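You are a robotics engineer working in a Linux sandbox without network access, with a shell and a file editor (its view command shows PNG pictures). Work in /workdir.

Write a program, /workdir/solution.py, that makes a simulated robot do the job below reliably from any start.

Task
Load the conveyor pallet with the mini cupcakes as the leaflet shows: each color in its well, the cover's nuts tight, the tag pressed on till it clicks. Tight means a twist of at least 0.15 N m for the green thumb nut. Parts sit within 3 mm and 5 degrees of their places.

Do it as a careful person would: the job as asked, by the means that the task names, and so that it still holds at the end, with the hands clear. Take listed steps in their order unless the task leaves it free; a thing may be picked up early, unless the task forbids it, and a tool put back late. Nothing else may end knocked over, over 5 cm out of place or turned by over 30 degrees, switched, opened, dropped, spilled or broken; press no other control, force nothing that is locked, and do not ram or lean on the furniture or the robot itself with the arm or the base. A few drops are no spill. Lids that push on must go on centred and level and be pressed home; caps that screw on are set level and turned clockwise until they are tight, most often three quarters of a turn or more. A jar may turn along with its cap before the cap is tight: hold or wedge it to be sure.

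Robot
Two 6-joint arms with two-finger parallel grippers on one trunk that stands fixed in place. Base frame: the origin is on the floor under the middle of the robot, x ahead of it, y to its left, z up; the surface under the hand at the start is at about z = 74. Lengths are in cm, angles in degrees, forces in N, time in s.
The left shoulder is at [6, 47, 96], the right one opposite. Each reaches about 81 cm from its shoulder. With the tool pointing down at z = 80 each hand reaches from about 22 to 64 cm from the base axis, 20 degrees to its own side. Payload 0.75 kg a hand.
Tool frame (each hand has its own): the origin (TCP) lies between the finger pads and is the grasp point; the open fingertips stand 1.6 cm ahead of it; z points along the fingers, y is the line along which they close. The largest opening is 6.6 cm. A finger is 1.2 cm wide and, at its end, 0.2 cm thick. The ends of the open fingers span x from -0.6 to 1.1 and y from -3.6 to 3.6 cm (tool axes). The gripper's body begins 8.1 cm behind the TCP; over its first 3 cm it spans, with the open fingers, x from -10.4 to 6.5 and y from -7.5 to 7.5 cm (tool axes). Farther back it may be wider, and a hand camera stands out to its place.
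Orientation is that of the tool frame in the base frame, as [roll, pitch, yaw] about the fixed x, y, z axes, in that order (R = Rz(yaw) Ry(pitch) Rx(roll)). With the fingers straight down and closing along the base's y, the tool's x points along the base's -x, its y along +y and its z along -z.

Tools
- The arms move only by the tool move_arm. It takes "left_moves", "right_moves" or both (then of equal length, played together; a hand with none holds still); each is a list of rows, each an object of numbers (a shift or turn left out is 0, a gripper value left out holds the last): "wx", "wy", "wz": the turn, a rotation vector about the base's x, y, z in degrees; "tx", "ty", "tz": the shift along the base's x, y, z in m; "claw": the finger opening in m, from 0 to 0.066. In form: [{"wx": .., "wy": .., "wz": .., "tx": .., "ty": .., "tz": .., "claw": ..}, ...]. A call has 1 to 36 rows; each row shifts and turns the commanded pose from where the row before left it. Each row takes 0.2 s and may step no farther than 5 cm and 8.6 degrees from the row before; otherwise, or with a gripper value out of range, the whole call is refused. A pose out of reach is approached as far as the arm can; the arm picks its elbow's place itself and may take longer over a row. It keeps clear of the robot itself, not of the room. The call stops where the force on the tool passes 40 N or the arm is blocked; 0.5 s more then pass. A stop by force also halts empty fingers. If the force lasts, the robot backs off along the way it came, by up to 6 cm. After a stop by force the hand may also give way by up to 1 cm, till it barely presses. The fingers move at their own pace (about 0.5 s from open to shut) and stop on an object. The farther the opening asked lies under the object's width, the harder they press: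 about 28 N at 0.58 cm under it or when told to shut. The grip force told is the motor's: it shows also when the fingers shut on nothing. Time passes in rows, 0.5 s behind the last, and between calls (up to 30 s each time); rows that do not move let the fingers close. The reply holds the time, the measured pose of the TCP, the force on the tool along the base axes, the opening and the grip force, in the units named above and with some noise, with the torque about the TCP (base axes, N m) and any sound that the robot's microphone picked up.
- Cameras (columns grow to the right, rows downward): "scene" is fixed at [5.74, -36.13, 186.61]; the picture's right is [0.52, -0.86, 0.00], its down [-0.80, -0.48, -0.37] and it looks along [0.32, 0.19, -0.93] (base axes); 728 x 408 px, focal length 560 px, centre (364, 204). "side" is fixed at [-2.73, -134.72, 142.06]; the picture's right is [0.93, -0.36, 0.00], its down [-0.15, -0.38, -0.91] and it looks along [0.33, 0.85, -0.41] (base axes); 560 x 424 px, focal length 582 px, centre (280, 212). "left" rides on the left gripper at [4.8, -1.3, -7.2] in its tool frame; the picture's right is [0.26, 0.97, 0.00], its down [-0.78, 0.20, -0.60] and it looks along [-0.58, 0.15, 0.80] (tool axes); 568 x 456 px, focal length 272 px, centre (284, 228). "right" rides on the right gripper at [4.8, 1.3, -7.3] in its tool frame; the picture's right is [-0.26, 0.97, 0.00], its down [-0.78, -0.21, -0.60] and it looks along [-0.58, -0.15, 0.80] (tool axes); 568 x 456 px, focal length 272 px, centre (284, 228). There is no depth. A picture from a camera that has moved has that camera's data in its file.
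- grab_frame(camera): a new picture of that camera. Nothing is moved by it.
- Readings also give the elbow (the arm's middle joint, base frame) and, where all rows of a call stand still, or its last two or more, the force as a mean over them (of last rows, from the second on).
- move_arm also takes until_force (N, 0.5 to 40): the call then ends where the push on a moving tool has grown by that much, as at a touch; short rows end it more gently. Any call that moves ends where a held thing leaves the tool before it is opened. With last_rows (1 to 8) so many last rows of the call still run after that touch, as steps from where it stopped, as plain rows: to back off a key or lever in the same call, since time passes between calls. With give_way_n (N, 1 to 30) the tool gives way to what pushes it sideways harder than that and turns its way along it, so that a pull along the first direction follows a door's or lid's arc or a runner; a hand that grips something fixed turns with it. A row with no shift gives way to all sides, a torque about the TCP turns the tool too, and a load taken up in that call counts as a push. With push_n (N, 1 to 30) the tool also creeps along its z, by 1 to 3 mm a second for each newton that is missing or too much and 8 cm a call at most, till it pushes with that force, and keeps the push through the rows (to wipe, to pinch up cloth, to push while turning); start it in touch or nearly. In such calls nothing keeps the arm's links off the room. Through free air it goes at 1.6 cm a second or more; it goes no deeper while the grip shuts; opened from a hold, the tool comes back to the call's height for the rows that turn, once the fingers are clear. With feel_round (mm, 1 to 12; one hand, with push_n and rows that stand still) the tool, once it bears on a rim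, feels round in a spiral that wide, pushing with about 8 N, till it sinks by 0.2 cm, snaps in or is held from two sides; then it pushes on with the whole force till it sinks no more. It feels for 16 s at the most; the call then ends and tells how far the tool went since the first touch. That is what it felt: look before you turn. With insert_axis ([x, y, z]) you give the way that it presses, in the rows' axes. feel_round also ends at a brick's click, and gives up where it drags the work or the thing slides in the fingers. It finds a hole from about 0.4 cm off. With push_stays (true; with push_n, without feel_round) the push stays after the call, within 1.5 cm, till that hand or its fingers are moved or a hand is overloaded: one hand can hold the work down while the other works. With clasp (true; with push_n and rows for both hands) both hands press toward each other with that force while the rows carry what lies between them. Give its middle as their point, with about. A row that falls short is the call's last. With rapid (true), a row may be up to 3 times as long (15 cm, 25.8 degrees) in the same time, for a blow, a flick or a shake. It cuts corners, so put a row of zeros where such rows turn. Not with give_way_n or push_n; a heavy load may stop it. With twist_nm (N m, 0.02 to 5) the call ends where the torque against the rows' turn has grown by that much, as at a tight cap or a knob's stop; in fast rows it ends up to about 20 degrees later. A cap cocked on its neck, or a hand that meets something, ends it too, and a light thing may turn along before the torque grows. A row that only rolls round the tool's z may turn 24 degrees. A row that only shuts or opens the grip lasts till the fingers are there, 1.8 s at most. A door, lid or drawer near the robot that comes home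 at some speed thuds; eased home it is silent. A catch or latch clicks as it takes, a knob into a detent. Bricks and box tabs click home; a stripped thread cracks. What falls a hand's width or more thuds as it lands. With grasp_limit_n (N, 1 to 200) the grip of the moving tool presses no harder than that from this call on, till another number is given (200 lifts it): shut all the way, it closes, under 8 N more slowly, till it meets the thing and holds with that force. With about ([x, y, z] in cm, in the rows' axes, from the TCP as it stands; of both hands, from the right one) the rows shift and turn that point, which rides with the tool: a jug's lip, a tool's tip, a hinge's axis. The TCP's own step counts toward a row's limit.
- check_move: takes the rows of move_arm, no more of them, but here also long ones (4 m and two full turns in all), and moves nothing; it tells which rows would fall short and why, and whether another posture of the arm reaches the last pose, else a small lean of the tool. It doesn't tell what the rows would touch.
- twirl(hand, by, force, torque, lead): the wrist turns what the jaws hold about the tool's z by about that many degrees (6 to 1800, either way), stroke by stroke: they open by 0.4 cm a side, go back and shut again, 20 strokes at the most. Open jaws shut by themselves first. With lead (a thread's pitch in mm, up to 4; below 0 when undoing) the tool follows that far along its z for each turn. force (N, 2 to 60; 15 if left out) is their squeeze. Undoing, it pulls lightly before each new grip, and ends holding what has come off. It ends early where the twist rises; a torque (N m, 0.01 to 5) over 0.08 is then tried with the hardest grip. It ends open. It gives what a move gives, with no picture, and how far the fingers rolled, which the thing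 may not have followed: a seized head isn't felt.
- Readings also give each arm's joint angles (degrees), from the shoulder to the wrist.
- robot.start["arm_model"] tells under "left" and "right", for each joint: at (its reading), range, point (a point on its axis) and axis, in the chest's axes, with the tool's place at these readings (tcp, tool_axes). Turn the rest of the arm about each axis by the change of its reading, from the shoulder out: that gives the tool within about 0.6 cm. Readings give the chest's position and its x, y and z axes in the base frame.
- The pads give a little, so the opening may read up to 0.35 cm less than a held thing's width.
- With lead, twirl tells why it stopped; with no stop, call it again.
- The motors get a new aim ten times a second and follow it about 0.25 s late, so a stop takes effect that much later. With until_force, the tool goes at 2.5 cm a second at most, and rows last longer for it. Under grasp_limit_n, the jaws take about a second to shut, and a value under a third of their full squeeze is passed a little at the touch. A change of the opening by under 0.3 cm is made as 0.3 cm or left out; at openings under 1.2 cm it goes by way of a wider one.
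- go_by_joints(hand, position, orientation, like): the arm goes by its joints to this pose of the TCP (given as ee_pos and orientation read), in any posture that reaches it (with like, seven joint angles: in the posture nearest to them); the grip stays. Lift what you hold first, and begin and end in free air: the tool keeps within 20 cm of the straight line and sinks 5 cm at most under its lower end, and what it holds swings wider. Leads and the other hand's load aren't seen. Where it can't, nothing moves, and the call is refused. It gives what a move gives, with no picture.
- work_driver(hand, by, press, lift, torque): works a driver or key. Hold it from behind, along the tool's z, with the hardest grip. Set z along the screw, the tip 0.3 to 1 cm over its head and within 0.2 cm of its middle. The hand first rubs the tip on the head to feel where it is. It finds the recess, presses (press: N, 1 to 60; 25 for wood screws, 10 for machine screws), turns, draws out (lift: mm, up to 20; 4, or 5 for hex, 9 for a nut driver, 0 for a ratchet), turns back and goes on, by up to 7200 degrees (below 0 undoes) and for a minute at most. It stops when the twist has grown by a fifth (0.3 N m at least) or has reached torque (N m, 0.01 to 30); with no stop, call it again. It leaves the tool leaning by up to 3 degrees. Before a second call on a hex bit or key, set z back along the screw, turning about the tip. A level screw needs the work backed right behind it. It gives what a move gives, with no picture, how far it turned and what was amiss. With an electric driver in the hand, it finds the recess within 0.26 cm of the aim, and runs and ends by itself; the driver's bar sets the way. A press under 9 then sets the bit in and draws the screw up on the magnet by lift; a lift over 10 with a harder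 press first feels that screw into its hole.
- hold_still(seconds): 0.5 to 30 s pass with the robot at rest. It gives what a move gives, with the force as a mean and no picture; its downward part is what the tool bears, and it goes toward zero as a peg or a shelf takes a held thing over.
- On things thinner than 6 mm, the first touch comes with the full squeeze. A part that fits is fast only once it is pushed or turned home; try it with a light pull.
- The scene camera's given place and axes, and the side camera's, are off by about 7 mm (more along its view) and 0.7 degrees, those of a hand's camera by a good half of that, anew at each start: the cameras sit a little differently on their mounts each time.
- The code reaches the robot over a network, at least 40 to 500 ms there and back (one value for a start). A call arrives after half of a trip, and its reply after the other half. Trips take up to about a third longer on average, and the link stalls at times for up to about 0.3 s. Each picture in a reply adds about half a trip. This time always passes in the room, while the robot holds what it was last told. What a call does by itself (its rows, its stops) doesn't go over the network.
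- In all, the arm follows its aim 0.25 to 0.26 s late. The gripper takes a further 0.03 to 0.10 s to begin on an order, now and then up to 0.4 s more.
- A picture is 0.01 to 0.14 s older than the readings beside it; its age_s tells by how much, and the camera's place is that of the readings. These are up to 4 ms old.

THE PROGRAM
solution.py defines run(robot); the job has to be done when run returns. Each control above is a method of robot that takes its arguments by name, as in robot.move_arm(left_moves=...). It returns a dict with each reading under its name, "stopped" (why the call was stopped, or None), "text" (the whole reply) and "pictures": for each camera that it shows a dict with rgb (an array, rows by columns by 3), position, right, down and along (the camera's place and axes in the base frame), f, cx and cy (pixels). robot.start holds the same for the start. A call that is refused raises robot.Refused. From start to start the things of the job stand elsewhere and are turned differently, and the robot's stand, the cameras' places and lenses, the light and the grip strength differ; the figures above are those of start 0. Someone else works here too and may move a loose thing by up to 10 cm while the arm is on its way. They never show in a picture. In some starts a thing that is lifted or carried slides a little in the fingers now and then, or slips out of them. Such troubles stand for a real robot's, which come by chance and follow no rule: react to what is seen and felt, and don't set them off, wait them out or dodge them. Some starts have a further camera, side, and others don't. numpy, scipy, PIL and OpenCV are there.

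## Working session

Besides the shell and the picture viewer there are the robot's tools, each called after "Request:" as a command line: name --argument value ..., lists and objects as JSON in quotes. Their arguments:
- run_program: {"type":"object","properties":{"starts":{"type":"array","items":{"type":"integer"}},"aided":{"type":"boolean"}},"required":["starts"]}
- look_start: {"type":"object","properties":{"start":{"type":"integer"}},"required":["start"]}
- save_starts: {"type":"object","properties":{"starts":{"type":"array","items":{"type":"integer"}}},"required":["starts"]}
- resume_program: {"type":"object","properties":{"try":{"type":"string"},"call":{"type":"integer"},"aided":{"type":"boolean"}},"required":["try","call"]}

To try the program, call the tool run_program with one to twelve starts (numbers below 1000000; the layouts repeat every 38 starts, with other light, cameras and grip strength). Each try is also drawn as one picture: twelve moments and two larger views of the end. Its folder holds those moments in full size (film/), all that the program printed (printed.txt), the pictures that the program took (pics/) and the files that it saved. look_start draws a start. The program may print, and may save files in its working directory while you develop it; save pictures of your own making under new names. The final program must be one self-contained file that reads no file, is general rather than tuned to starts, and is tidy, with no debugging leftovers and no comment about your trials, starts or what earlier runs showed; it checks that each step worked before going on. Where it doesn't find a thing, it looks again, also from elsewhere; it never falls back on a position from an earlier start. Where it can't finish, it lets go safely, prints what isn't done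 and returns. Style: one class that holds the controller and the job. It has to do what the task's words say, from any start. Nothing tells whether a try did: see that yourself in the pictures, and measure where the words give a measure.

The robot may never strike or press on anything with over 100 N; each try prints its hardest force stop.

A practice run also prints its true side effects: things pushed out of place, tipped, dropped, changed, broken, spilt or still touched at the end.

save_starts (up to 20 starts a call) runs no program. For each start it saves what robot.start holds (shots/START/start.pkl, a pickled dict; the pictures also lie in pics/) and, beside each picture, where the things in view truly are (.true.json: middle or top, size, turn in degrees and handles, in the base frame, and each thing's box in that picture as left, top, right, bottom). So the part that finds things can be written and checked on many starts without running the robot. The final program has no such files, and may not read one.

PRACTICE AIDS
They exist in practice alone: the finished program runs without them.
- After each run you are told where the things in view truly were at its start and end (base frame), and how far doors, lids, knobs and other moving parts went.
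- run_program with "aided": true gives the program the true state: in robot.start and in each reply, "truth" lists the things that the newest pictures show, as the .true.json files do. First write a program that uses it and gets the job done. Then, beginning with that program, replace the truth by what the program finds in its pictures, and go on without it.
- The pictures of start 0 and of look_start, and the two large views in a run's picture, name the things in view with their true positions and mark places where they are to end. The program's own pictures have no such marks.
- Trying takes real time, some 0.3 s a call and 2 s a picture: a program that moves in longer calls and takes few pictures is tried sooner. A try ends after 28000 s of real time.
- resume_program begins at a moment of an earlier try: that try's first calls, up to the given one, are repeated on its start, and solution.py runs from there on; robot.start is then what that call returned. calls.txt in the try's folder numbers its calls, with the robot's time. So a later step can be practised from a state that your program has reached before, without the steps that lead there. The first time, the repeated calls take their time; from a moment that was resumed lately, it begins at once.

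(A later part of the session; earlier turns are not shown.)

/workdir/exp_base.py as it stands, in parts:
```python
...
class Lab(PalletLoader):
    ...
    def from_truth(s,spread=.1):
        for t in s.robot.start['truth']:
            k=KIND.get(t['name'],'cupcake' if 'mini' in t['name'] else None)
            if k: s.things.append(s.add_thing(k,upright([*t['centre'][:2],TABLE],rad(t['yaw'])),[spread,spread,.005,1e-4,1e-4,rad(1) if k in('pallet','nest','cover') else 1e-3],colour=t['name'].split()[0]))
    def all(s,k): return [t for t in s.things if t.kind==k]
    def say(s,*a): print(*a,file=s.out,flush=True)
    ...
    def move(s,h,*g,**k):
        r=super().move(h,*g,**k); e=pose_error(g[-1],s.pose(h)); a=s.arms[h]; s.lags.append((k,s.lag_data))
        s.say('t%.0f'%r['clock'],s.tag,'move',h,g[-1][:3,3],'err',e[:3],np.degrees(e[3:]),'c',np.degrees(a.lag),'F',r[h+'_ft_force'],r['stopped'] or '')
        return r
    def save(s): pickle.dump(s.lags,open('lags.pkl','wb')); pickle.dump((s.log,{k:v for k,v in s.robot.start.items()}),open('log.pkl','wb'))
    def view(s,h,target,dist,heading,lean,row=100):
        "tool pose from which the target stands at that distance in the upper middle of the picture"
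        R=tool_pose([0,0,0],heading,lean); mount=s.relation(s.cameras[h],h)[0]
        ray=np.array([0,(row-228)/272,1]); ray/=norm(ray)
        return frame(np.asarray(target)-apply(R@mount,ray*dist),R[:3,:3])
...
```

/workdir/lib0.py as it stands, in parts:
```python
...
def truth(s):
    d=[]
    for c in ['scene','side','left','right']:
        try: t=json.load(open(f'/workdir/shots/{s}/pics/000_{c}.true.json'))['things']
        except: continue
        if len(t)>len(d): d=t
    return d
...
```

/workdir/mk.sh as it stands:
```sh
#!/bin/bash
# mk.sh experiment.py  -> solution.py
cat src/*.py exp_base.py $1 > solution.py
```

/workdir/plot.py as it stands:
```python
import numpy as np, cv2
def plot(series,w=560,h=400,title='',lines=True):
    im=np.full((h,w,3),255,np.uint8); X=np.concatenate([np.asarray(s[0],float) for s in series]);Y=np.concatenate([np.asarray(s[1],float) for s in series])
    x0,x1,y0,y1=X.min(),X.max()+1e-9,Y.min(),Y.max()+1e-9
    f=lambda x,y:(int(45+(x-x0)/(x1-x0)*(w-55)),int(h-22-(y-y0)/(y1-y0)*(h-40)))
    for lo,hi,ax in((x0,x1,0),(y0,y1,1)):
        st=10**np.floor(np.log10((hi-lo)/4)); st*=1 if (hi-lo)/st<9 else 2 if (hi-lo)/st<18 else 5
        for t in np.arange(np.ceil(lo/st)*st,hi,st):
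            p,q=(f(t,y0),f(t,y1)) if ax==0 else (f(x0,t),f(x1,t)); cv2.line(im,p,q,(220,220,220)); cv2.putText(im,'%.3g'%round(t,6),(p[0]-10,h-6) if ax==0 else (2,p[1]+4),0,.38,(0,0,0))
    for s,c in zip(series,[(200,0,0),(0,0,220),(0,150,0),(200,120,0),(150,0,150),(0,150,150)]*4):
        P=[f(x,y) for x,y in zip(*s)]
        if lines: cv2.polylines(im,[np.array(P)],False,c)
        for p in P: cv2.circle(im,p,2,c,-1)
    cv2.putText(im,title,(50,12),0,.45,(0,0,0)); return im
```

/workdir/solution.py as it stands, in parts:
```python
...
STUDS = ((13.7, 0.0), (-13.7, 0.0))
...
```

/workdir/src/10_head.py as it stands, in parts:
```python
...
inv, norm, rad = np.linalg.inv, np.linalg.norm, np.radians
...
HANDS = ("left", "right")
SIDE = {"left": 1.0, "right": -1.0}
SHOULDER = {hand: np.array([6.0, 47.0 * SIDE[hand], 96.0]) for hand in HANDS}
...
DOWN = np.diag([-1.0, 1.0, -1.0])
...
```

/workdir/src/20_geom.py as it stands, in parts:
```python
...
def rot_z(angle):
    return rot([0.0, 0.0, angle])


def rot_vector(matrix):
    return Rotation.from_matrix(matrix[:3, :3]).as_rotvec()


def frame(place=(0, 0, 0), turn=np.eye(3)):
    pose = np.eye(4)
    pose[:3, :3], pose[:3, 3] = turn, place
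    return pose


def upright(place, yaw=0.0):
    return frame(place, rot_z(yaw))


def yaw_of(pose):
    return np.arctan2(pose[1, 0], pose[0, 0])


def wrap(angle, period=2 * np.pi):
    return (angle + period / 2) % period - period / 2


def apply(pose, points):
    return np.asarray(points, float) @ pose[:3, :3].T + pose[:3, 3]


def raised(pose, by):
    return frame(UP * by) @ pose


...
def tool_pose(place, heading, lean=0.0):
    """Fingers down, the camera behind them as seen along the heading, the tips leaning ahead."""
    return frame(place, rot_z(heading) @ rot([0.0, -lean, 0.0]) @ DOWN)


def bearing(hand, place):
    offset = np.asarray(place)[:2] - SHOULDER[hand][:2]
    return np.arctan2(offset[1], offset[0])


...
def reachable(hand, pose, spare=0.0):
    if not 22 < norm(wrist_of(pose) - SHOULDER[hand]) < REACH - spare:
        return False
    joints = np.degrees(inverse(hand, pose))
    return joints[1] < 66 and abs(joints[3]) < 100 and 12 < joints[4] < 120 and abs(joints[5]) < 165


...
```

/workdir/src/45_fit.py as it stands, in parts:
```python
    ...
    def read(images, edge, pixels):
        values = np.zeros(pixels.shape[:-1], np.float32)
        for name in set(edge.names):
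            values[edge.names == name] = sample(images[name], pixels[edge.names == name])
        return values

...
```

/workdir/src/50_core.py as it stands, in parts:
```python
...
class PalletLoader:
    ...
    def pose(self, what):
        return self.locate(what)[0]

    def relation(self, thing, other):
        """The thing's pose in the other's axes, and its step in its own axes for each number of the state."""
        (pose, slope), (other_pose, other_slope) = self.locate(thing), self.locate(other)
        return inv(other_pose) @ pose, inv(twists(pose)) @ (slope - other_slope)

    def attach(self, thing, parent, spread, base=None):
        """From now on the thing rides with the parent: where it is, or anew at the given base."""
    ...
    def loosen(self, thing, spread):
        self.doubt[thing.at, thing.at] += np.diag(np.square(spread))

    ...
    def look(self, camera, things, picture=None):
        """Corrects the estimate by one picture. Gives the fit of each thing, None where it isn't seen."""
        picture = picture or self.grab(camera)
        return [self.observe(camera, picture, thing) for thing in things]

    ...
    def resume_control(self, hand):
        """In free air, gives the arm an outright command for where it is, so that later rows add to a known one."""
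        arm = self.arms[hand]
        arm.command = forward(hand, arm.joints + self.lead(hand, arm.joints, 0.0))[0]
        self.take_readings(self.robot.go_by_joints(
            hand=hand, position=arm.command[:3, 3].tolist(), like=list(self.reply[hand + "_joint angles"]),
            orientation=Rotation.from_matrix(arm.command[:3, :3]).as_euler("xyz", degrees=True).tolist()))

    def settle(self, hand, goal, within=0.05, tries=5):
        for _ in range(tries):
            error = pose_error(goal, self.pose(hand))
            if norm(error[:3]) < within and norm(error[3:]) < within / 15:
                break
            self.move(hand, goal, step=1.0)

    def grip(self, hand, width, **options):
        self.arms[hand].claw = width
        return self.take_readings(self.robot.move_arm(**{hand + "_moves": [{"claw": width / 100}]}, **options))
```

```bash
cd /workdir; cat e3.py; echo ------; cat b1.py; echo -----; cat lib0.py; sed -n 1,40p an.py; ls runs; ls start0/pics; cat shots/7/pics/000_scene.true.json | head -c 3000
```

```text
def run(robot):
    s=Lab(robot); s.from_truth(.05)
    try:
        s.start(); pal=s.all('pallet')[0]; s.tag='scene'; s.look('scene',[pal])
        for h in ('right','left'):
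            s.calibrate(h)
            for t in s.things:
                p=s.pose(t)[:3,3]
                if t.kind in('pallet','nest') or min(HANDS,key=lambda k:norm(p-SHOULDER[k]))!=h or p[0]>56: continue
                s.tag=t.kind+' '+t.colour; b=bearing(h,p)
                z={'cupcake':3,'cover':4}.get(t.kind,1)
                vs={'cupcake':[(20,b,10),(14,b,15),(17,b+1,45)],'cover':[(26,b,0),(22,b+1.3,10),(22,b-1.3,10),(24,b+.8,35),(24,b-.8,35),(26,b,65),(17,b,10)]}.get(t.kind,[(20,b,10),(14,b,15),(16,b+1,10),(20,b-1,35)])
                for d,hd,ln in vs:
                    G=s.view(h,p+UP*z,d,hd,rad(ln),row=120)
                    if not reachable(h,G) or G[2,3]<(85 if t.kind=='cover' else 79.5): s.say('skip',G[:3,3]); continue
                    up=lambda M:raised(M,max(0,87-M[2,3]))
                    if G[2,3]<84: G=raised(G,84-G[2,3]) if ln>20 else raised(G,max(0,82-G[2,3]))
                    s.move(h,up(s.pose(h)),up(G),G); s.look(h,[pal]+([t] if t.kind!='cupcake' else []))
            s.home(h)
        s.tag='grip'; s.grip('right',3.6)
        s.move('left',s.view('left',[34,-8,102],26,rad(-80),rad(60),row=130))
        for hd in (10,100,55,-80):
            s.move('right',tool_pose([34,-8,98],rad(hd),0)); s.grab('left')
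    finally: s.save()
------
from tools import *
ims=[]
def show(p,mount,w):
    im=(255*(p['rgb']/255.)**.6).astype(np.uint8).copy(); m=cv2.erode(finger_mask(p,mount,w),np.ones((9,9),np.uint8))
    cv2.drawContours(im,cv2.findContours(m,cv2.RETR_LIST,cv2.CHAIN_APPROX_NONE)[0],-1,(255,0,0)); return im[120:]
for r in ('011_start9','011_start24'):
    log,st=rlog(r)
    for h in HANDS:
        e=[e for e in log if e['cam']==h and e['tag']!='grip'][-1]; M=inv(e['tools'][h])@e['eye']; print(r,h,M[:3,3])
        e=[e for e in log if e['cam']==h and e['tag']=='cal'][3]; ims.append(show(e['pic'],M,6.6))
log,st=rlog('008_start0'); e=[e for e in log if e['cam']=='right'][-1]; M=inv(e['tools']['right'])@e['eye']; print(M[:3,3])
l5,_,_=pickle.load(open('runs/005_start0/log.pkl','rb')); fs=[(p,r) for c,t,p,r in l5 if t=='f']
for i in (3,5): ims.append(show(fs[i][0],M,fs[i][1]['right_grip_width']))
grid(ims,3,'v/a.png')
-----
import numpy as np, json, pickle, cv2
def load(s): return pickle.load(open(f'/workdir/shots/{s}/start.pkl','rb'))
def truth(s):
    d=[]
    for c in ['scene','side','left','right']:
        try: t=json.load(open(f'/workdir/shots/{s}/pics/000_{c}.true.json'))['things']
        except: continue
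        if len(t)>len(d): d=t
    return d
def proj(p,P):
    P=np.asarray(P,float)-p['position']
    z=P@p['along']
    return np.stack([p['cx']+p['f']*(P@p['right'])/z,p['cy']+p['f']*(P@p['down'])/z],-1)
def rect(p,o,ex,ey,w,h,res):
    u,v=np.meshgrid((np.arange(int(w*res))+.5)/res,(np.arange(int(h*res))+.5)/res)
    P=np.asarray(o)+u[...,None]*np.asarray(ex)+v[...,None]*np.asarray(ey)
    q=proj(p,P).astype(np.float32)
    return cv2.remap(p['rgb'],q[...,0]-.5,q[...,1]-.5,cv2.INTER_CUBIC)
import numpy as np, cv2, pickle
from scipy.spatial.transform import Rotation as Ro
from scipy import ndimage as ndi
def rv(w): return cv2.Rodrigues(np.asarray(w,float))[0]
def logR(R): return Ro.from_matrix(R).as_rotvec()
def Rz(a): return rv([0,0,np.radians(a)])
def T(R=np.eye(3),p=(0,0,0)):
    M=np.eye(4);M[:3,:3]=R;M[:3,3]=p;return M
inv=np.linalg.inv
def ap(M,X): return np.asarray(X,float)@M[:3,:3].T+M[:3,3]
def campose(p):
    U,_,V=np.linalg.svd(np.stack([p['right'],p['down'],p['along']],1)); return T(U@V,p['position'])
def toolpose(r,h): return T(Ro.from_euler('xyz',r[h+'_orientation'],degrees=True).as_matrix(),r[h+'_ee_pos'])
def pj(p,C): return np.stack([p['cx']-.5+p['f']*C[...,0]/C[...,2],p['cy']-.5+p['f']*C[...,1]/C[...,2]],-1)
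def poly(pts,z,step=.5,closed=True,trim=.12):
    X=[];D=[]
    pts=np.array(pts,float)
    for a,b in zip(pts,np.roll(pts,-1,0)) if closed else zip(pts[:-1],pts[1:]):
        L=np.linalg.norm(b-a); n=max(1,int(L/step))
        for t in (np.arange(n)+.5)/n:
            t=(trim+t*(L-2*trim))/L if L>3*trim else t
            X.append([*(a+t*(b-a)),z]);D.append([*((b-a)/L),0])
    return np.array(X),np.array(D)
def arc(c,r,z,a0=0,a1=360,step=.4):
    n=max(3,int(abs(np.radians(a1-a0))*r/step)); a=np.radians(a0+(a1-a0)*(np.arange(n)+.5)/n); s=np.sign(a1-a0)
    return np.stack([c[0]+r*np.cos(a),c[1]+r*np.sin(a),0*a+z],1),s*np.stack([-np.sin(a),np.cos(a),0*a],1)
def cat(*ms): return tuple(np.concatenate(x) for x in zip(*ms))
def rrect(a,b,r,z,step=.6):
    ms=[]
    for k,(sx,sy) in enumerate(((1,1),(-1,1),(-1,-1),(1,-1))):
        ms.append(arc((sx*(a-r),sy*(b-r)),r,z,90*k,90*k+90,.3))
    for e in ([(a,r-b),(a,b-r)],[(a-r,b),(r-a,b)],[(-a,b-r),(-a,r-b)],[(r-a,-b),(a-r,-b)]): ms.append(poly(e,z,step,False,0))
    return cat(*ms)
def samp(img,uv): return cv2.remap(img,uv[...,0].astype(np.float32),uv[...,1].astype(np.float32),cv2.INTER_LINEAR,borderMode=cv2.BORDER_REPLICATE)
def search(p,img,M,X,D,R,mask=None):
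    C=ap(M,X); ok=C[:,2]>1; C[~ok,2]=1
    uv=pj(p,C); t=pj(p,C+.01*D@M[:3,:3].T)-uv; t/=np.linalg.norm(t,axis=1)[:,None]+1e-12
    n=np.stack([-t[:,1],t[:,0]],1)   # outward for ccw seen from above
    H,W=img.shape; ok&=(uv[:,0]>3)&(uv[:,0]<W-4)&(uv[:,1]>3)&(uv[:,1]<H-4)
    s=np.arange(-R-1,R+1.01,.5)
003_start2
004_start0
005_start0
005_start11
005_start4
006_start7
007_start0
007_start4
008_start0
008_start7
009_start0
009_start5
010_start0
011_start24
011_start9
000_left.json
000_left.png
000_right.json
000_right.png
000_scene.json
000_scene.png
000_side.json
000_side.png
{"time_s": 0.0, "things": [{"name": "conveyor pallet", "centre": [42.3, -7.8, 75.9], "size": [32.0, 15.6, 3.8], "yaw": -91.0, "tilt": 0, "foot_top_z": [74.0, 77.8], "box": [270, 158, 425, 257]}, {"name": "nest plate", "centre": [41.0, -51.0, 75.8], "size": [30.8, 14.0, 3.6], "yaw": -68.0, "tilt": 0, "foot_top_z": [74.0, 77.6], "box": [453, 252, 598, 322]}, {"name": "pink mini cupcake", "centre": [23.6, -5.9, 76.7], "size": [4.5, 4.5, 5.5], "yaw": 102.0, "tilt": 0, "foot_top_z": [74.0, 79.5], "box": [290, 257, 312, 278]}, {"name": "white mini cupcake", "centre": [26.7, 4.7, 76.7], "size": [4.5, 4.5, 5.5], "yaw": 28.0, "tilt": 0, "foot_top_z": [74.0, 79.5], "box": [253, 223, 275, 244]}, {"name": "brown mini cupcake", "centre": [26.8, -21.9, 76.7], "size": [4.5, 4.5, 5.5], "yaw": 79.0, "tilt": 0, "foot_top_z": [74.0, 79.5], "box": [364, 275, 377, 297]}, {"name": "white mini cupcake", "centre": [25.2, -14.0, 76.7], "size": [4.5, 4.5, 5.5], "yaw": -66.0, "tilt": 0, "foot_top_z": [74.0, 79.5], "box": [328, 265, 349, 287]}, {"name": "brown mini cupcake", "centre": [36.5, 13.8, 76.7], "size": [4.5, 4.5, 5.5], "yaw": 110.0, "tilt": 0, "foot_top_z": [74.0, 79.5], "box": [239, 169, 260, 190]}, {"name": "pink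 mini cupcake", "centre": [41.8, -28.8, 76.7], "size": [4.5, 4.5, 5.5], "yaw": 156.0, "tilt": 0, "foot_top_z": [74.0, 79.5], "box": [423, 227, 444, 248]}, {"name": "clear cover", "centre": [43.3, 33.4, 77.9], "size": [30.8, 14.0, 7.9], "yaw": 14.0, "tilt": 0, "foot_top_z": [74.0, 81.9], "box": [147, 70, 234, 185]}, {"name": "green thumb nut", "centre": [43.2, 17.4, 74.8], "size": [2.8, 2.6, 1.6], "yaw": -160.0, "tilt": 0, "foot_top_z": [74.0, 75.6], "box": [245, 144, 258, 157]}, {"name": "green thumb nut", "centre": [53.9, 9.3, 74.8], "size": [2.8, 2.6, 1.6], "yaw": -78.0, "tilt": 0, "foot_top_z": [74.0, 75.6], "box": [298, 120, 311, 133]}, {"name": "orange tag", "centre": [55.1, -8.6, 74.9], "size": [2.4, 2.4, 1.8], "yaw": 70.0, "tilt": 0, "foot_top_z": [74.0, 75.8], "box": [370, 147, 381, 159]}, {"name": "cupcake pallet leaflet", "centre": [69.6, -11.7, 87.3], "size": [42.0, 19.3, 26.5], "yaw": -87.0, "tilt": 0, "foot_top_z": [74.0, 100.5], "box": [316, 0, 535, 174]}]}
```

View /workdir/start0/pics/000_scene.png

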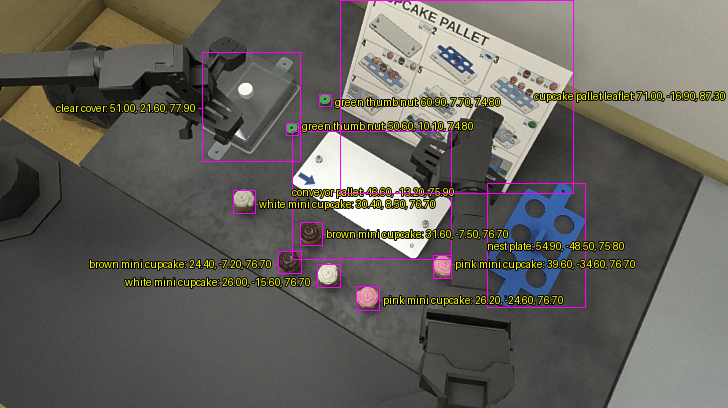

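View /workdir/start0/pics/000_side.png

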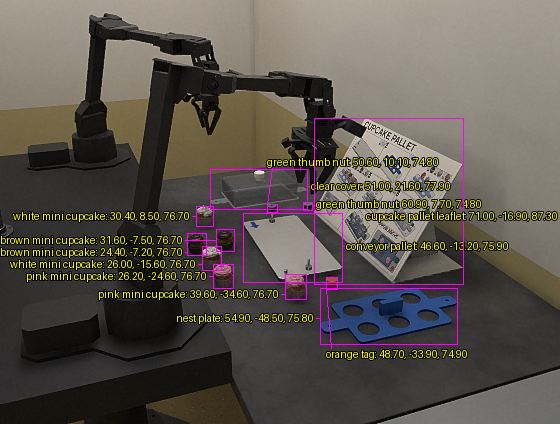

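```bash
cd /workdir; sed -i "s/e\['tag'\]=='cal'\]\[3\]/e['tag']=='cal'][-1]/" b1.py; python b1.py; cat > c1.py <<'E'
from tools import *
from lib0 import truth
for s in range(38):
    T=truth(s); d=lambda h,p: norm(np.array(p[:2])-SHOULDER[h][:2])
    g=lambda n:[t for t in T if n in t['name']]
    P=g('conveyor')[0]; M=upright([*P['centre'][:2],74],rad(P['yaw']))
    st=[apply(M,[x,y,0]) for x,y in STUDS]; st.sort(key=lambda p:-p[1])
    f=lambda t:'%d/%d'%(d('left',t['centre']),d('right',t['centre']))
    print('%2d P(%d,%d,%d) c%s studs L%d R%d | nest %s y%d | cov %s y%d| nuts %s | tag %s | cakes %s'%(s,*P['centre'][:2],P['yaw'],f(P),d('left',st[0]),d('right',st[1]),' '.join(map(f,g('nest'))),g('nest')[0]['yaw'],' '.join(map(f,g('cover'))),g('cover')[0]['yaw'],' '.join(map(f,g('nut'))),' '.join(map(f,g('tag'))),' '.join(map(f,g('mini')))))
E
python c1.py
```

```text
011_start9 left [ 4.94 -1.65 -6.79]
011_start9 right [ 5.09  1.25 -7.43]
011_start24 left [ 4.57 -1.57 -7.53]
011_start24 right [ 5.31  1.46 -8.04]
[ 5.23  1.36 -7.64]
 0 P(46,-13,-92) c72/52 studs L62 R44 | nest 107/48 y-1 | cov 51/82 y-180| nuts 57/72 67/77 | tag 91/44 | cakes 74/30 45/60 60/47 65/37 57/43 88/35
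 1 P(41,-13,-90) c70/48 studs L58 R40 | nest 105/31 y139 | cov 38/73 y170| nuts 47/59 51/46 | tag 80/55 | cakes 89/39 44/55 61/38 71/28 53/49 82/24
 2 P(53,-4,79) c70/63 studs L63 R53 | nest 94/45 y-178 | cov 46/101 y150| nuts 62/87 54/78 | tag 81/43 | cakes 63/44 42/77 49/58 57/51 49/83 74/33
 3 P(53,1,-86) c65/67 studs L56 R59 | nest 97/45 y2 | cov 41/98 y-108| nuts 38/75 52/83 | tag 87/60 | cakes 60/46 42/63 52/57 35/72 48/65 85/47
 4 P(46,6,-90) c57/67 studs L48 R56 | nest 87/48 y39 | cov 34/96 y-6| nuts 51/91 46/85 | tag 82/69 | cakes 61/45 36/69 45/64 51/57 40/82 50/50
 5 P(50,-16,-93) c77/53 studs L67 R46 | nest 110/42 y151 | cov 37/82 y89| nuts 58/47 54/65 | tag 93/43 | cakes 78/34 63/72 65/47 49/60 49/51 79/25
 6 P(54,-2,-99) c69/65 studs L62 R55 | nest 95/40 y-93 | cov 49/98 y-27| nuts 58/84 52/79 | tag 90/58 | cakes 66/39 39/71 56/59 66/49 44/62 83/30
 7 P(42,-7,-91) c65/53 studs L54 R44 | nest 104/35 y-68 | cov 39/88 y14| nuts 47/74 60/73 | tag 74/62 | cakes 55/44 47/55 71/32 63/38 45/68 83/40
 8 P(51,-3,-94) c67/62 studs L58 R53 | nest 97/43 y11 | cov 39/95 y153| nuts 45/79 49/56 | tag 90/60 | cakes 86/52 39/66 59/53 65/42 53/59 77/38
 9 P(49,-7,-94) c70/58 studs L60 R49 | nest 100/42 y13 | cov 35/87 y157| nuts 64/39 52/74 | tag 84/39 | cakes 77/28 42/64 58/50 65/46 49/54 70/34
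10 P(46,-8,-90) c68/55 studs L58 R47 | nest 100/39 y177 | cov 40/86 y96| nuts 60/39 50/68 | tag 83/37 | cakes 70/38 43/56 93/54 60/46 47/59 71/30
11 P(50,3,-88) c61/67 studs L52 R57 | nest 92/33 y40 | cov 48/101 y-22| nuts 43/69 45/83 | tag 79/50 | cakes 73/46 34/71 53/59 60/50 48/53 65/39
12 P(52,-3,-89) c68/63 studs L58 R54 | nest 98/43 y-174 | cov 58/93 y0| nuts 64/85 53/78 | tag 65/51 | cakes 74/34 36/72 58/56 56/50 48/61 82/45
13 P(53,-13,-85) c76/58 studs L65 R52 | nest 108/48 y-8 | cov 52/85 y2| nuts 72/41 53/67 | tag 91/39 | cakes 79/39 46/64 64/46 62/73 56/54 77/31
14 P(53,-11,-91) c75/59 studs L65 R52 | nest 100/40 y172 | cov 40/86 y48| nuts 58/72 66/78 | tag 88/43 | cakes 75/43 48/56 65/43 65/52 57/48 84/36
15 P(50,-7,-92) c70/59 studs L60 R50 | nest 98/41 y-2 | cov 38/87 y106| nuts 56/74 76/70 | tag 84/64 | cakes 71/36 45/64 57/48 66/46 52/56 85/39
16 P(53,-7,-91) c72/61 studs L62 R53 | nest 101/59 y-8 | cov 35/91 y-91| nuts 67/85 61/94 | tag 59/59 | cakes 71/44 43/63 54/56 62/50 54/78 67/40
17 P(47,-14,-89) c74/53 studs L63 R46 | nest 101/31 y-1 | cov 43/76 y-1| nuts 51/64 61/75 | tag 82/27 | cakes 75/32 48/58 62/44 68/36 56/50 91/38
18 P(52,-12,-93) c75/57 studs L65 R49 | nest 105/41 y-16 | cov 56/87 y-7| nuts 54/64 56/55 | tag 94/52 | cakes 90/42 44/67 67/41 73/34 53/51 82/31
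19 P(48,-3,-83) c65/60 studs L54 R53 | nest 99/42 y161 | cov 37/86 y-2| nuts 49/51 54/79 | tag 85/49 | cakes 67/38 46/75 78/34 58/44 49/58 81/40
20 P(46,-8,-90) c68/55 studs L58 R47 | nest 103/33 y51 | cov 48/90 y-19| nuts 70/68 65/79 | tag 73/36 | cakes 92/54 49/71 52/54 63/42 40/62 72/31
21 P(49,1,-95) c63/65 studs L55 R54 | nest 96/38 y-86 | cov 38/96 y4| nuts 45/80 46/87 | tag 67/45 | cakes 47/52 33/78 49/58 54/46 39/70 86/56
22 P(52,-4,-96) c69/63 studs L61 R53 | nest 96/39 y-23 | cov 53/94 y12| nuts 47/73 57/80 | tag 72/37 | cakes 64/40 41/69 53/54 65/49 49/63 72/44
23 P(51,-8,-90) c71/59 studs L61 R51 | nest 102/34 y-116 | cov 46/83 y-4| nuts 50/69 67/81 | tag 72/36 | cakes 85/42 45/66 64/45 80/38 50/57 77/30
24 P(46,-3,-90) c64/59 studs L54 R50 | nest 96/33 y-29 | cov 33/91 y-54| nuts 56/78 46/72 | tag 82/47 | cakes 80/41 38/68 53/53 66/42 54/46 74/34
25 P(50,-1,-93) c65/63 studs L56 R54 | nest 100/36 y-42 | cov 38/92 y-43| nuts 51/49 53/79 | tag 79/45 | cakes 69/44 44/69 54/55 61/49 40/63 66/39
26 P(46,-8,-90) c68/55 studs L58 R47 | nest 104/41 y-30 | cov 49/85 y1| nuts 53/74 69/71 | tag 90/57 | cakes 86/42 48/52 70/31 64/42 53/54 78/34
27 P(51,1,-90) c64/66 studs L55 R57 | nest 94/39 y26 | cov 33/94 y-101| nuts 65/84 58/86 | tag 69/79 | cakes 63/46 39/68 44/71 49/58 55/92 75/42
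28 P(49,-12,-85) c73/55 studs L62 R49 | nest 115/46 y-3 | cov 47/82 y8| nuts 52/68 60/75 | tag 97/41 | cakes 69/32 47/62 68/41 101/49 59/49 91/27
29 P(46,-9,-89) c69/54 studs L59 R46 | nest 106/44 y175 | cov 47/78 y10| nuts 56/44 71/72 | tag 61/38 | cakes 87/36 49/59 62/45 71/38 54/51 85/28
30 P(52,-10,-91) c73/58 studs L63 R51 | nest 101/33 y-103 | cov 44/88 y-160| nuts 44/67 61/81 | tag 83/66 | cakes 73/42 50/56 61/53 61/45 68/47 74/34
31 P(55,-19,-90) c82/56 studs L72 R51 | nest 108/45 y-2 | cov 51/87 y6| nuts 56/48 70/71 | tag 82/41 | cakes 80/30 64/74 61/54 62/44 53/68 93/37
32 P(53,-6,-91) c71/62 studs L62 R54 | nest 104/46 y7 | cov 45/84 y-7| nuts 58/51 60/55 | tag 96/58 | cakes 73/39 49/65 67/50 43/64 51/56 86/42
33 P(56,-4,-88) c72/66 studs L63 R58 | nest 94/42 y1 | cov 60/102 y14| nuts 53/77 68/92 | tag 93/60 | cakes 71/45 45/71 58/55 63/48 54/63 83/44
34 P(59,-3,-88) c73/69 studs L64 R62 | nest 102/45 y-165 | cov 55/100 y170| nuts 64/86 52/76 | tag 53/54 | cakes 71/48 42/77 59/59 64/51 50/67 77/42
35 P(56,-13,-90) c78/60 studs L68 R54 | nest 113/49 y17 | cov 48/82 y-1| nuts 80/45 55/53 | tag 99/59 | cakes 87/33 56/69 66/49 73/39 60/56 98/49
36 P(46,6,-90) c57/67 studs L48 R56 | nest 88/43 y-22 | cov 38/95 y-8| nuts 66/74 57/90 | tag 66/37 | cakes 59/48 35/79 43/60 49/53 38/70 68/43
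37 P(46,-13,-90) c72/52 studs L61 R45 | nest 105/37 y-5 | cov 50/81 y4| nuts 57/69 53/66 | tag 85/60 | cakes 78/26 46/58 61/44 69/36 54/51 86/32
```

View /workdir/v/a.png

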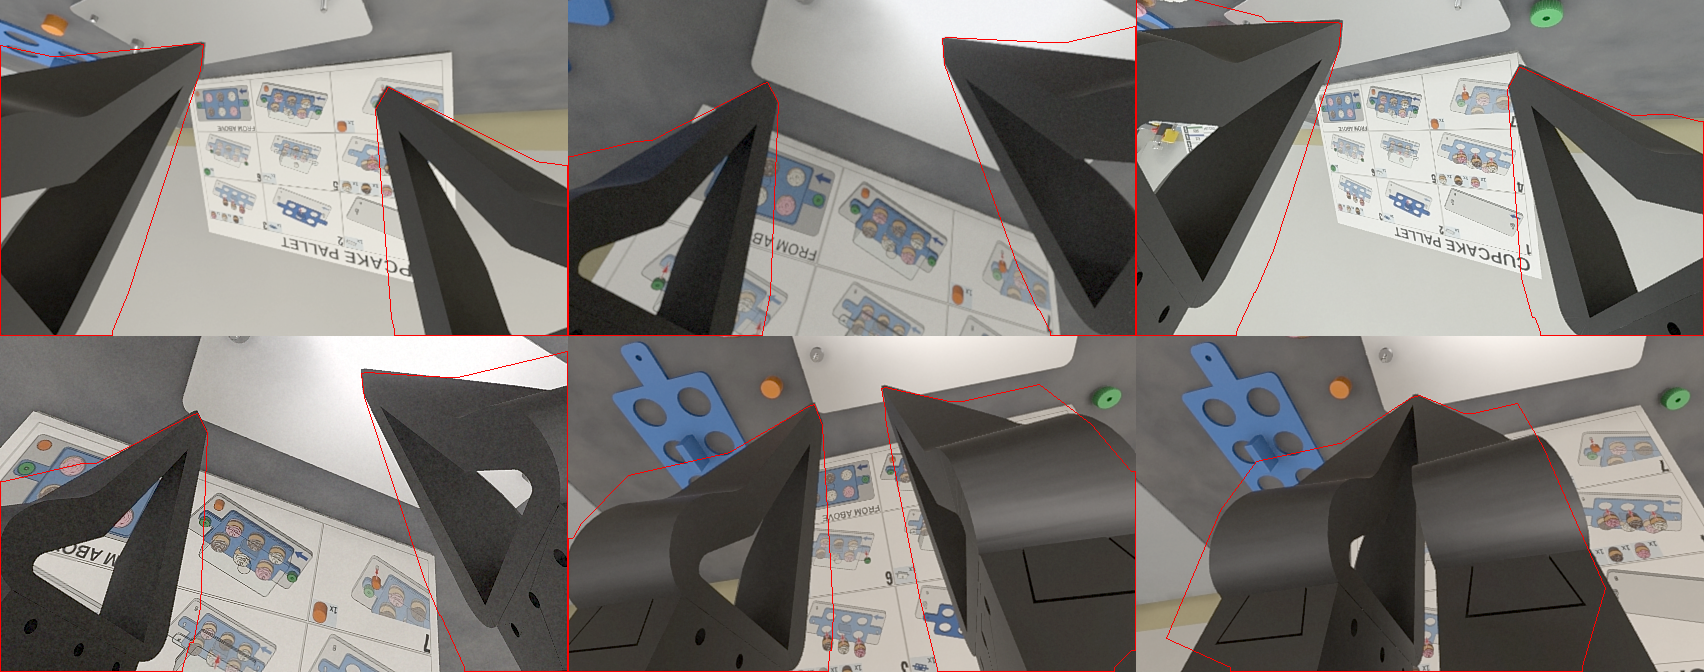

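```bash
cd /workdir; python - <<'E'
import re
p='exp_base.py'; t=open(p).read()
i=t.index("    def view(s,h"); 
t=t[:i]+'''    def view(s,h,target,dist,heading,lean,roll=0,row=100):
        "tool pose from which the target stands at that distance in the upper middle of the picture"
        R=tool_pose([0,0,0],heading,lean)@frame(turn=rot_z(roll)); mount=s.relation(s.cameras[h],h)[0]
        ray=np.array([0,(row-228)/272,1]); ray/=norm(ray)
        return frame(np.asarray(target)-apply(R@mount,ray*dist),R[:3,:3])
    def view_at(s,h,target,dist,lean=0,roll=0,low=86,row=100,heading=None):
        for ln in np.arange(lean,70,3):
            G=s.view(h,target,dist,bearing(h,target) if heading is None else heading,rad(ln),rad(roll),row)
            if reachable(h,G,.3) and G[2,3]>low: return G
    def start(s):
        s.park={h:tool_pose([24,45*SIDE[h],100],0) for h in HANDS}
        for h in HANDS: s.resume_control(h); s.move(h,raised(s.pose(h),2),s.park[h])
    def calibrate(s,h):
        pal=s.all('pallet')[0]; P=s.pose(pal); s.tag='cal'
        near=min([apply(P,[x,-2,1]) for x in (-9,9)],key=lambda e:norm(e-SHOULDER[h]))
        for d,ln,ro in [(34,15,0),(27,10,65),(27,10,-65),(27,35,0),(22,-5,0)]:
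            G=s.view_at(h,near,d,ln,ro)
            if G is not None: s.move(h,G); s.look(h,[pal])
            else: s.say('skip',d,ln,ro)
    def home(s,h): s.move(h,raised(s.pose(h),max(0,92-s.pose(h)[2,3])),s.park[h])
    def true(s,name):
        return [(t['centre'],t['yaw'],t['tilt']) for t in s.truth or [] if name in t['name']]
    def rel(s,a,b):
        M,S=s.relation(a,b); sd=np.sqrt(np.diag(S@s.doubt@S.T))
        return '%s %s sd %s %s'%(M[:3,3],np.degrees(rot_vector(M)),sd[:3],np.degrees(sd[3:]))
    def pick(s,h,t,local,opening,width,back=(12,6),lift=6,**o):
        "local: tool pose in the thing's frame"
        s.tag='pick '+t.kind; G=lambda:s.pose(t)@local
        s.move(h,raised(s.pose(h),max(0,90-s.pose(h)[2,3])),G()@frame([0,0,-back[0]])); s.grip(h,opening); s.look(h,[t])
        for b in back[1:]: s.move(h,G()@frame([0,0,-b])); s.look(h,[t])
        s.move(h,G(),step=1.5); s.settle(h,G(),.1,3); s.look(h,[t]); s.say('rel before',s.rel(t,h))
        r=s.grip(h,width,**o); s.say('grip',r[h+'_grip_width'],r[h+'_grasp_force'],r['text'][:0])
        s.attach(t,h,[.15,.15,.05,.02,.02,.03]); s.look(h,[t]); s.say('rel shut',s.rel(t,h))
        s.move(h,raised(s.pose(h),lift),step=1.5); s.loosen(t,[.05,.05,.05,.02,.02,.02]); s.look(h,[t]); s.say('rel up',s.rel(t,h),s.true(t.kind))
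    def carry_pose(s,h,t,target): return target@inv(s.relation(t,h)[0])
'''
open(p,'w').write(t)
E
cat > e4.py <<'E'

def run(robot):
    s=Lab(robot); s.from_truth(.1)
    try:
        s.start(); pal=s.all('pallet')[0]; nest=s.all('nest')[0]; s.tag='scene'; s.look('scene',[pal,nest])
        s.calibrate('left'); s.home('left'); s.calibrate('right')
        h='right'; seat=lambda:s.pose(pal)@frame([0,0,1.9])
        best=None
        for ln in range(0,40,5):
            for a in (0,np.pi):
                local=tool_pose([0,0,2.75],a,rad(ln))@frame([-.3,0,0])
                for f in (0,np.pi):
                    A=s.pose(nest)@local; B=seat()@upright([0,0,0],f)@local
                    if best is None and all(reachable(h,M,.4) for M in (A,raised(A,8),B,raised(B,6))) and abs(wrap(yaw_of(B@frame(turn=DOWN))-np.pi/2))<1: best=(local,f,ln,a)
        local,f,ln,a=best; s.say('grasp',ln,a,f)
        s.pick(h,nest,local,3.5,0,lift=10)
        goal=lambda z,dx=0,dy=0,da=0:s.carry_pose(h,nest,seat()@upright([dx,dy,z],f+rad(da)))
        s.tag='carry'; s.move(h,goal(8)); s.look(h,[nest,pal])
        s.move(h,goal(2.8),step=1.5); s.look(h,[nest,pal])
        ear=min([apply(s.pose(pal),[x,y,3.8]) for x,y in STUDS],key=lambda e:norm(e-SHOULDER['left']))
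        s.move('left',s.view_at('left',ear,17,20,low=80,row=130)); s.look('left',[pal,nest]); s.say('nest in pallet',s.rel(nest,pal))
        for dx,dy,da in [(0,0,0),(.1,0,0),(0,.1,0),(.2,0,0),(0,.2,0),(0,0,.6),(0,.3,0),(0,0,1.2),(0,0,0)]:
            s.tag='try %g %g %g'%(dx,dy,da)
            s.move(h,goal(2.4,dx,dy,da),step=1); s.settle(h,goal(2.4,dx,dy,da),.04,3); s.loosen(nest,[.03,.03,.03,.005,.005,.005]); s.look(h,[nest,pal]); s.look('left',[pal,nest]); s.say('ABOVE',s.tag,s.rel(nest,pal))
            s.move(h,goal(.6,dx,dy,da),step=.5,free=False); s.loosen(nest,[.05,.05,.05,.02,.02,.01]); s.look(h,[nest,pal]); s.look('left',[pal,nest]); s.say('BELOW',s.tag,s.rel(nest,pal),s.true('nest'))
        s.move(h,goal(-.1),step=.5,free=False); s.grip(h,3.5); s.attach(nest,pal,[.1,.1,.1,.02,.02,.01]); s.look('left',[pal,nest]); s.move(h,raised(s.pose(h),8)); s.look(h,[pal,nest]); s.say('END',s.rel(nest,pal),s.true('nest'))
    finally: s.save()
E
./mk.sh e4.py
```

```text
(no output)
```

Request:
run_program --starts '[7,24]' --aided true

```text
start 7: the program ran to its end; ended at 203 s after 130 calls; force stops 0; side effects: none; picture: runs/012_start7/film.png
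truly, at the start (base frame, cm): conveyor pallet middle [42.3, -7.8, 75.9], turned -91.0 degrees; nest plate middle [41.0, -51.0, 75.8], turned -68.0 degrees; pink mini cupcake middle [23.6, -5.9, 76.7], turned 102.0 degrees; white mini cupcake middle [26.7, 4.7, 76.7], turned 28.0 degrees; brown mini cupcake middle [26.8, -21.9, 76.7], turned 79.0 degrees; white mini cupcake middle [25.2, -14.0, 76.7], turned -66.0 degrees; brown mini cupcake middle [36.5, 13.8, 76.7], turned 110.0 degrees; pink mini cupcake middle [41.8, -28.8, 76.7], turned 156.0 degrees; clear cover middle [43.3, 33.4, 77.9], turned 14.0 degrees; green thumb nut middle [43.2, 17.4, 74.8], turned -160.0 degrees; green thumb nut middle [53.9, 9.3, 74.8], turned -78.0 degrees; orange tag middle [55.1, -8.6, 74.9], turned 70.0 degrees; cupcake pallet leaflet middle [69.6, -11.7, 87.3], turned -87.0 degrees
truly, at the end (base frame, cm): conveyor pallet middle [42.3, -7.8, 75.9], turned -91.0 degrees; nest plate middle [42.2, -7.7, 77.8], turned 89.0 degrees; pink mini cupcake middle [23.6, -5.9, 76.7], turned 102.0 degrees; white mini cupcake middle [26.7, 4.7, 76.7], turned 28.0 degrees; brown mini cupcake middle [26.8, -21.9, 76.7], turned 79.0 degrees; white mini cupcake middle [25.2, -14.0, 76.7], turned -66.0 degrees; brown mini cupcake middle [36.5, 13.8, 76.7], turned 110.0 degrees; pink mini cupcake middle [41.8, -28.8, 76.7], turned 156.0 degrees; clear cover middle [43.3, 33.4, 77.9], turned 14.0 degrees; green thumb nut middle [43.2, 17.4, 74.8], turned -160.0 degrees; green thumb nut middle [53.9, 9.3, 74.8], turned -78.0 degrees; orange tag middle [55.1, -8.6, 74.9], turned 70.0 degrees; cupcake pallet leaflet middle [69.6, -11.7, 87.3], turned -87.0 degrees

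start 24: the program ran to its end; ended at 194 s after 129 calls; force stops 0; side effects: none; picture: runs/012_start24/film.png
truly, at the start (base frame, cm): conveyor pallet middle [46.5, -3.5, 75.9], turned -90.0 degrees; nest plate middle [39.4, -43.1, 75.8], turned -29.0 degrees; pink mini cupcake middle [40.9, -25.0, 76.7], turned -20.0 degrees; white mini cupcake middle [30.8, 17.2, 76.7], turned 100.0 degrees; brown mini cupcake middle [31.8, 0.1, 76.7], turned 179.0 degrees; white mini cupcake middle [32.7, -14.1, 76.7], turned 111.0 degrees; brown mini cupcake middle [24.3, -4.6, 76.7], turned -42.0 degrees; pink mini cupcake middle [31.2, -23.5, 76.7], turned 92.0 degrees; clear cover middle [38.5, 38.2, 77.9], turned -54.0 degrees; green thumb nut middle [53.2, 15.8, 74.8], turned -107.0 degrees; green thumb nut middle [41.0, 16.4, 74.8], turned 65.0 degrees; orange tag middle [47.6, -24.7, 74.9], turned 85.0 degrees; cupcake pallet leaflet middle [69.6, -9.6, 87.3], turned -90.0 degrees
truly, at the end (base frame, cm): conveyor pallet middle [46.5, -3.5, 75.9], turned -90.0 degrees; nest plate middle [47.1, -3.6, 78.7], turned 89.0 degrees; pink mini cupcake middle [40.9, -25.0, 76.7], turned -20.0 degrees; white mini cupcake middle [30.8, 17.2, 76.7], turned 100.0 degrees; brown mini cupcake middle [31.8, 0.1, 76.7], turned 179.0 degrees; white mini cupcake middle [32.7, -14.1, 76.7], turned 111.0 degrees; brown mini cupcake middle [24.3, -4.6, 76.7], turned -42.0 degrees; pink mini cupcake middle [31.2, -23.5, 76.7], turned 92.0 degrees; clear cover middle [38.5, 38.2, 77.9], turned -54.0 degrees; green thumb nut middle [53.2, 15.8, 74.8], turned -107.0 degrees; green thumb nut middle [41.0, 16.4, 74.8], turned 65.0 degrees; orange tag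 middle [47.6, -24.7, 74.9], turned 85.0 degrees; cupcake pallet leaflet middle [69.6, -9.6, 87.3], turned -90.0 degrees
```

```bash
cd /workdir; grep -E "grasp|grip|rel |nest in|ABOVE|BELOW|END|skip|BAD" runs/012_start7/log.txt | cut -c1-230; echo; grep -E "grasp|grip|rel |nest in|ABOVE|BELOW|END|skip|BAD" runs/012_start24/log.txt | cut -c1-230
```

```text
grasp 0 0 3.141592653589793
rel before [ 0.35 -0.03  2.73] [  -0.27 -179.8    -0.24] sd [0.06 0.06 0.14] [0.14 0.11 0.49]
grip 1.15 24.4 
rel shut [0.33 0.02 2.72] [  0.01 179.99   0.04] sd [0.06 0.06 0.14] [0.18 0.25 0.49]
rel up [0.33 0.03 2.73] [ -0.01 179.95   0.15] sd [0.06 0.06 0.14] [0.18 0.25 0.49] [([40.8, -50.9, 85.5], -67.0, 0)]
   see right pallet BAD part 0.33 len 41 surprise 0.1 rms 0.09 bias -0.09
   see right pallet BAD
nest in pallet [-0.    0.15  4.45] [   0.37   -0.17 -179.78] sd [0.03 0.03 0.04] [0.17 0.15 0.1 ]
   see right pallet BAD
ABOVE try 0 0 0 [ 0.09 -0.05  4.3 ] [ -0.32   0.23 179.93] sd [0.03 0.02 0.04] [0.16 0.16 0.09]
   see right pallet BAD
BELOW try 0 0 0 [0.01 0.02 2.68] [ -0.29   0.01 179.92] sd [0.03 0.02 0.03] [0.16 0.17 0.09] [([42.3, -7.7, 78.6], 89.0, 1)]
   see right pallet BAD
ABOVE try 0.1 0 0 [ 0.08 -0.02  4.4 ] [  0.02   0.33 179.85] sd [0.03 0.02 0.03] [0.15 0.16 0.09]
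   see right pallet BAD
BELOW try 0.1 0 0 [ 0.1  -0.03  2.73] [  -3.36   -0.06 -179.94] sd [0.03 0.02 0.03] [0.16 0.16 0.08] [([42.3, -7.9, 78.7], 89.0, 2)]
   see right pallet BAD
ABOVE try 0 0.1 0 [-0.07  0.14  4.21] [  0.61  -0.18 179.97] sd [0.03 0.02 0.03] [0.15 0.16 0.09]
   see right pallet BAD
BELOW try 0 0.1 0 [-0.19  0.29  3.7 ] [  0.04  -0.41 179.85] sd [0.02 0.02 0.03] [0.15 0.16 0.09] [([42.6, -7.5, 79.6], 89.0, 0)]
   see right pallet BAD
ABOVE try 0.2 0 0 [ 0.13 -0.01  4.61] [ -0.15   0.08 179.93] sd [0.03 0.02 0.03] [0.14 0.16 0.08]
   see right pallet BAD
BELOW try 0.2 0 0 [ 0.13 -0.05  2.52] [  -0.18    0.21 -179.96] sd [0.03 0.02 0.03] [0.15 0.17 0.08] [([42.2, -7.9, 78.5], 89.0, 1)]
   see right pallet BAD
ABOVE try 0 0.2 0 [-0.11  0.28  4.58] [  0.34  -0.42 179.96] sd [0.03 0.02 0.03] [0.14 0.15 0.09]
   see right pallet BAD
BELOW try 0 0.2 0 [-0.16  0.35  3.68] [  0.16  -0.75 179.95] sd [0.02 0.02 0.03] [0.15 0.16 0.08] [([42.6, -7.6, 79.6], 89.0, 0)]
   see right pallet BAD
ABOVE try 0 0 0.6 [0.08 0.04 4.1 ] [   0.65   -0.12 -179.34] sd [0.03 0.02 0.03] [0.14 0.15 0.08]
   see right pallet BAD
BELOW try 0 0 0.6 [-0.03  0.18  2.82] [   5.65    0.6  -179.44] sd [0.02 0.02 0.03] [0.15 0.18 0.08] [([42.5, -7.6, 78.7], 90.0, 4)]
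   see right pallet BAD
ABOVE try 0 0.3 0 [-0.03  0.33  4.3 ] [   0.19   -0.03 -179.91] sd [0.03 0.02 0.03] [0.14 0.16 0.09]
   see right pallet BAD
BELOW try 0 0.3 0 [-0.25  0.59  3.7 ] [ -0.2   -0.43 179.97] sd [0.02 0.02 0.03] [0.15 0.16 0.08] [([42.9, -7.4, 79.6], 89.0, 0)]
   see right pallet BAD
ABOVE try 0 0 1.2 [-0.11  0.04  4.4 ] [  -0.22    0.07 -178.67] sd [0.02 0.02 0.03] [0.13 0.15 0.08]
   see right pallet BAD
BELOW try 0 0 1.2 [-0.17  0.14  3.69] [  -0.06    0.89 -178.81] sd [0.02 0.02 0.03] [0.14 0.16 0.08] [([42.4, -7.6, 79.6], 90.0, 0)]
   see right pallet BAD
ABOVE try 0 0 0 [-0.11  0.01  4.46] [  0.15  -0.09 179.96] sd [0.02 0.02 0.03] [0.13 0.15 0.08]
   see right pallet BAD
BELOW try 0 0 0 [-0.    0.01  2.71] [ -0.45  -0.25 179.92] sd [0.02 0.02 0.03] [0.14 0.16 0.08] [([42.3, -7.7, 78.6], 89.0, 0)]
END [-0.06 -0.07  1.91] [ -0.09  -0.91 179.93] sd [0.02 0.02 0.03] [0.18 0.15 0.07] [([42.2, -7.7, 77.8], 89.0, 0)]

grasp 5 0 3.141592653589793
rel before [ 0.46 -0.01  2.66] [  -0.15 -175.36    0.2 ] sd [0.07 0.07 0.14] [0.13 0.14 0.48]
grip 1.16 31.8 
rel shut [0.53 0.05 2.64] [  -0.22 -175.31    0.27] sd [0.07 0.07 0.14] [0.18 0.24 0.49]
rel up [0.53 0.05 2.65] [  -0.24 -175.19    0.29] sd [0.07 0.07 0.14] [0.18 0.24 0.49] [([39.4, -43.2, 85.6], -28.0, 0)]
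   see right nest BAD part 0.34 len 375 surprise 1.3 rms 0.47 bias -0.69
   see right pallet BAD
nest in pallet [ 0.1  -0.03  4.27] [ -0.84  -0.03 179.84] sd [0.03 0.03 0.04] [0.16 0.17 0.11]
   see right nest BAD part 0.50 len 562 surprise 31.0 rms 0.64 bias -0.35
   see right pallet BAD
   see left nest BAD part 0.87 len 753 surprise 32.5 rms 0.42 bias -0.05
ABOVE try 0 0 0 [ 0.03 -0.07  4.2 ] [   0.26   -0.19 -179.92] sd [0.05 0.05 0.06] [0.33 0.34 0.31]
   see right nest BAD part 0.39 len 435 surprise 16.2 rms 0.54 bias -0.41
   see right pallet BAD
BELOW try 0 0 0 [-0.09  0.01  2.46] [ -2.47  -0.24 179.61] sd [0.03 0.03 0.06] [0.28 0.35 0.14] [([46.6, -3.5, 77.9], 90.0, 0)]
   see right nest BAD part 0.55 len 619 surprise 47.3 rms 0.45 bias -0.41
   see right pallet BAD
ABOVE try 0.1 0 0 [ 0.08 -0.04  4.19] [  1.1    0.08 179.85] sd [0.03 0.03 0.05] [0.21 0.28 0.14]
   see right pallet BAD
BELOW try 0.1 0 0 [-0.04  0.08  2.38] [  2.5   -0.48 179.97] sd [0.03 0.02 0.04] [0.17 0.19 0.1 ] [([46.6, -3.5, 78.3], 90.0, 2)]
   see right pallet BAD
ABOVE try 0 0.1 0 [0.13 0.04 4.36] [   0.69   -0.59 -179.64] sd [0.03 0.02 0.04] [0.16 0.17 0.1 ]
BELOW try 0 0.1 0 [-0.05  0.07  1.96] [ -0.57  -0.24 179.93] sd [0.03 0.02 0.03] [0.15 0.17 0.08] [([46.6, -3.5, 77.8], 90.0, 0)]
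   see right pallet BAD
ABOVE try 0.2 0 0 [0.25 0.1  4.44] [   0.54   -0.09 -179.87] sd [0.03 0.02 0.03] [0.15 0.15 0.09]
   see right pallet BAD
BELOW try 0.2 0 0 [-0.14  0.38  3.8 ] [   0.4     0.43 -179.99] sd [0.03 0.02 0.03] [0.15 0.16 0.09] [([46.9, -3.4, 79.6], 90.0, 0)]
   see right pallet BAD
ABOVE try 0 0.2 0 [-0.08  0.33  4.4 ] [  -0.09    0.5  -179.91] sd [0.03 0.02 0.03] [0.15 0.15 0.09]
   see right pallet BAD
BELOW try 0 0.2 0 [-0.25  0.52  3.81] [ -0.52  -1.07 179.81] sd [0.02 0.02 0.03] [0.15 0.16 0.09] [([47.0, -3.3, 79.6], 90.0, 0)]
   see right pallet BAD
ABOVE try 0 0 0.6 [-0.22  0.12  4.5 ] [  -0.25    0.66 -179.33] sd [0.03 0.02 0.03] [0.15 0.15 0.09]
   see right pallet BAD
BELOW try 0 0 0.6 [-0.3   0.28  3.79] [   0.55    1.13 -179.44] sd [0.02 0.02 0.03] [0.15 0.16 0.09] [([46.8, -3.2, 79.6], 91.0, 0)]
   see right pallet BAD
ABOVE try 0 0.3 0 [0.01 0.27 4.22] [   0.09   -0.08 -179.89] sd [0.02 0.02 0.03] [0.14 0.15 0.09]
   see right pallet BAD
BELOW try 0 0.3 0 [-0.24  0.56  3.8 ] [ -0.51  -0.85 179.94] sd [0.02 0.02 0.03] [0.15 0.15 0.09] [([47.0, -3.3, 79.6], 90.0, 0)]
   see right pallet BAD
ABOVE try 0 0 1.2 [-0.02  0.05  4.32] [  -0.04    0.34 -178.73] sd [0.02 0.02 0.03] [0.14 0.15 0.09]
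   see right pallet BAD
BELOW try 0 0 1.2 [0.06 0.13 3.13] [   4.83    1.7  -178.95] sd [0.02 0.02 0.03] [0.14 0.17 0.08] [([46.6, -3.5, 79.0], 91.0, 3)]
   see right pallet BAD
ABOVE try 0 0 0 [ 0.08 -0.01  4.42] [   0.3    -0.25 -179.9 ] sd [0.02 0.02 0.03] [0.14 0.15 0.09]
   see right pallet BAD
BELOW try 0 0 0 [-0.07  0.2   3.31] [  2.5    0.46 179.5 ] sd [0.02 0.02 0.03] [0.14 0.15 0.09] [([46.7, -3.5, 79.1], 89.0, 2)]
   see left nest BAD part 0.97 len 802 surprise 38.7 rms 0.37 bias 0.36
   see right nest BAD part 0.93 len 1138 surprise 31.9 rms 0.44 bias -0.05
END [-0.09  0.49  2.93] [  1.54  -0.88 179.54] sd [0.11 0.1  0.11] [1.15 1.16 0.58] [([47.1, -3.6, 78.7], 89.0, 8)]
```

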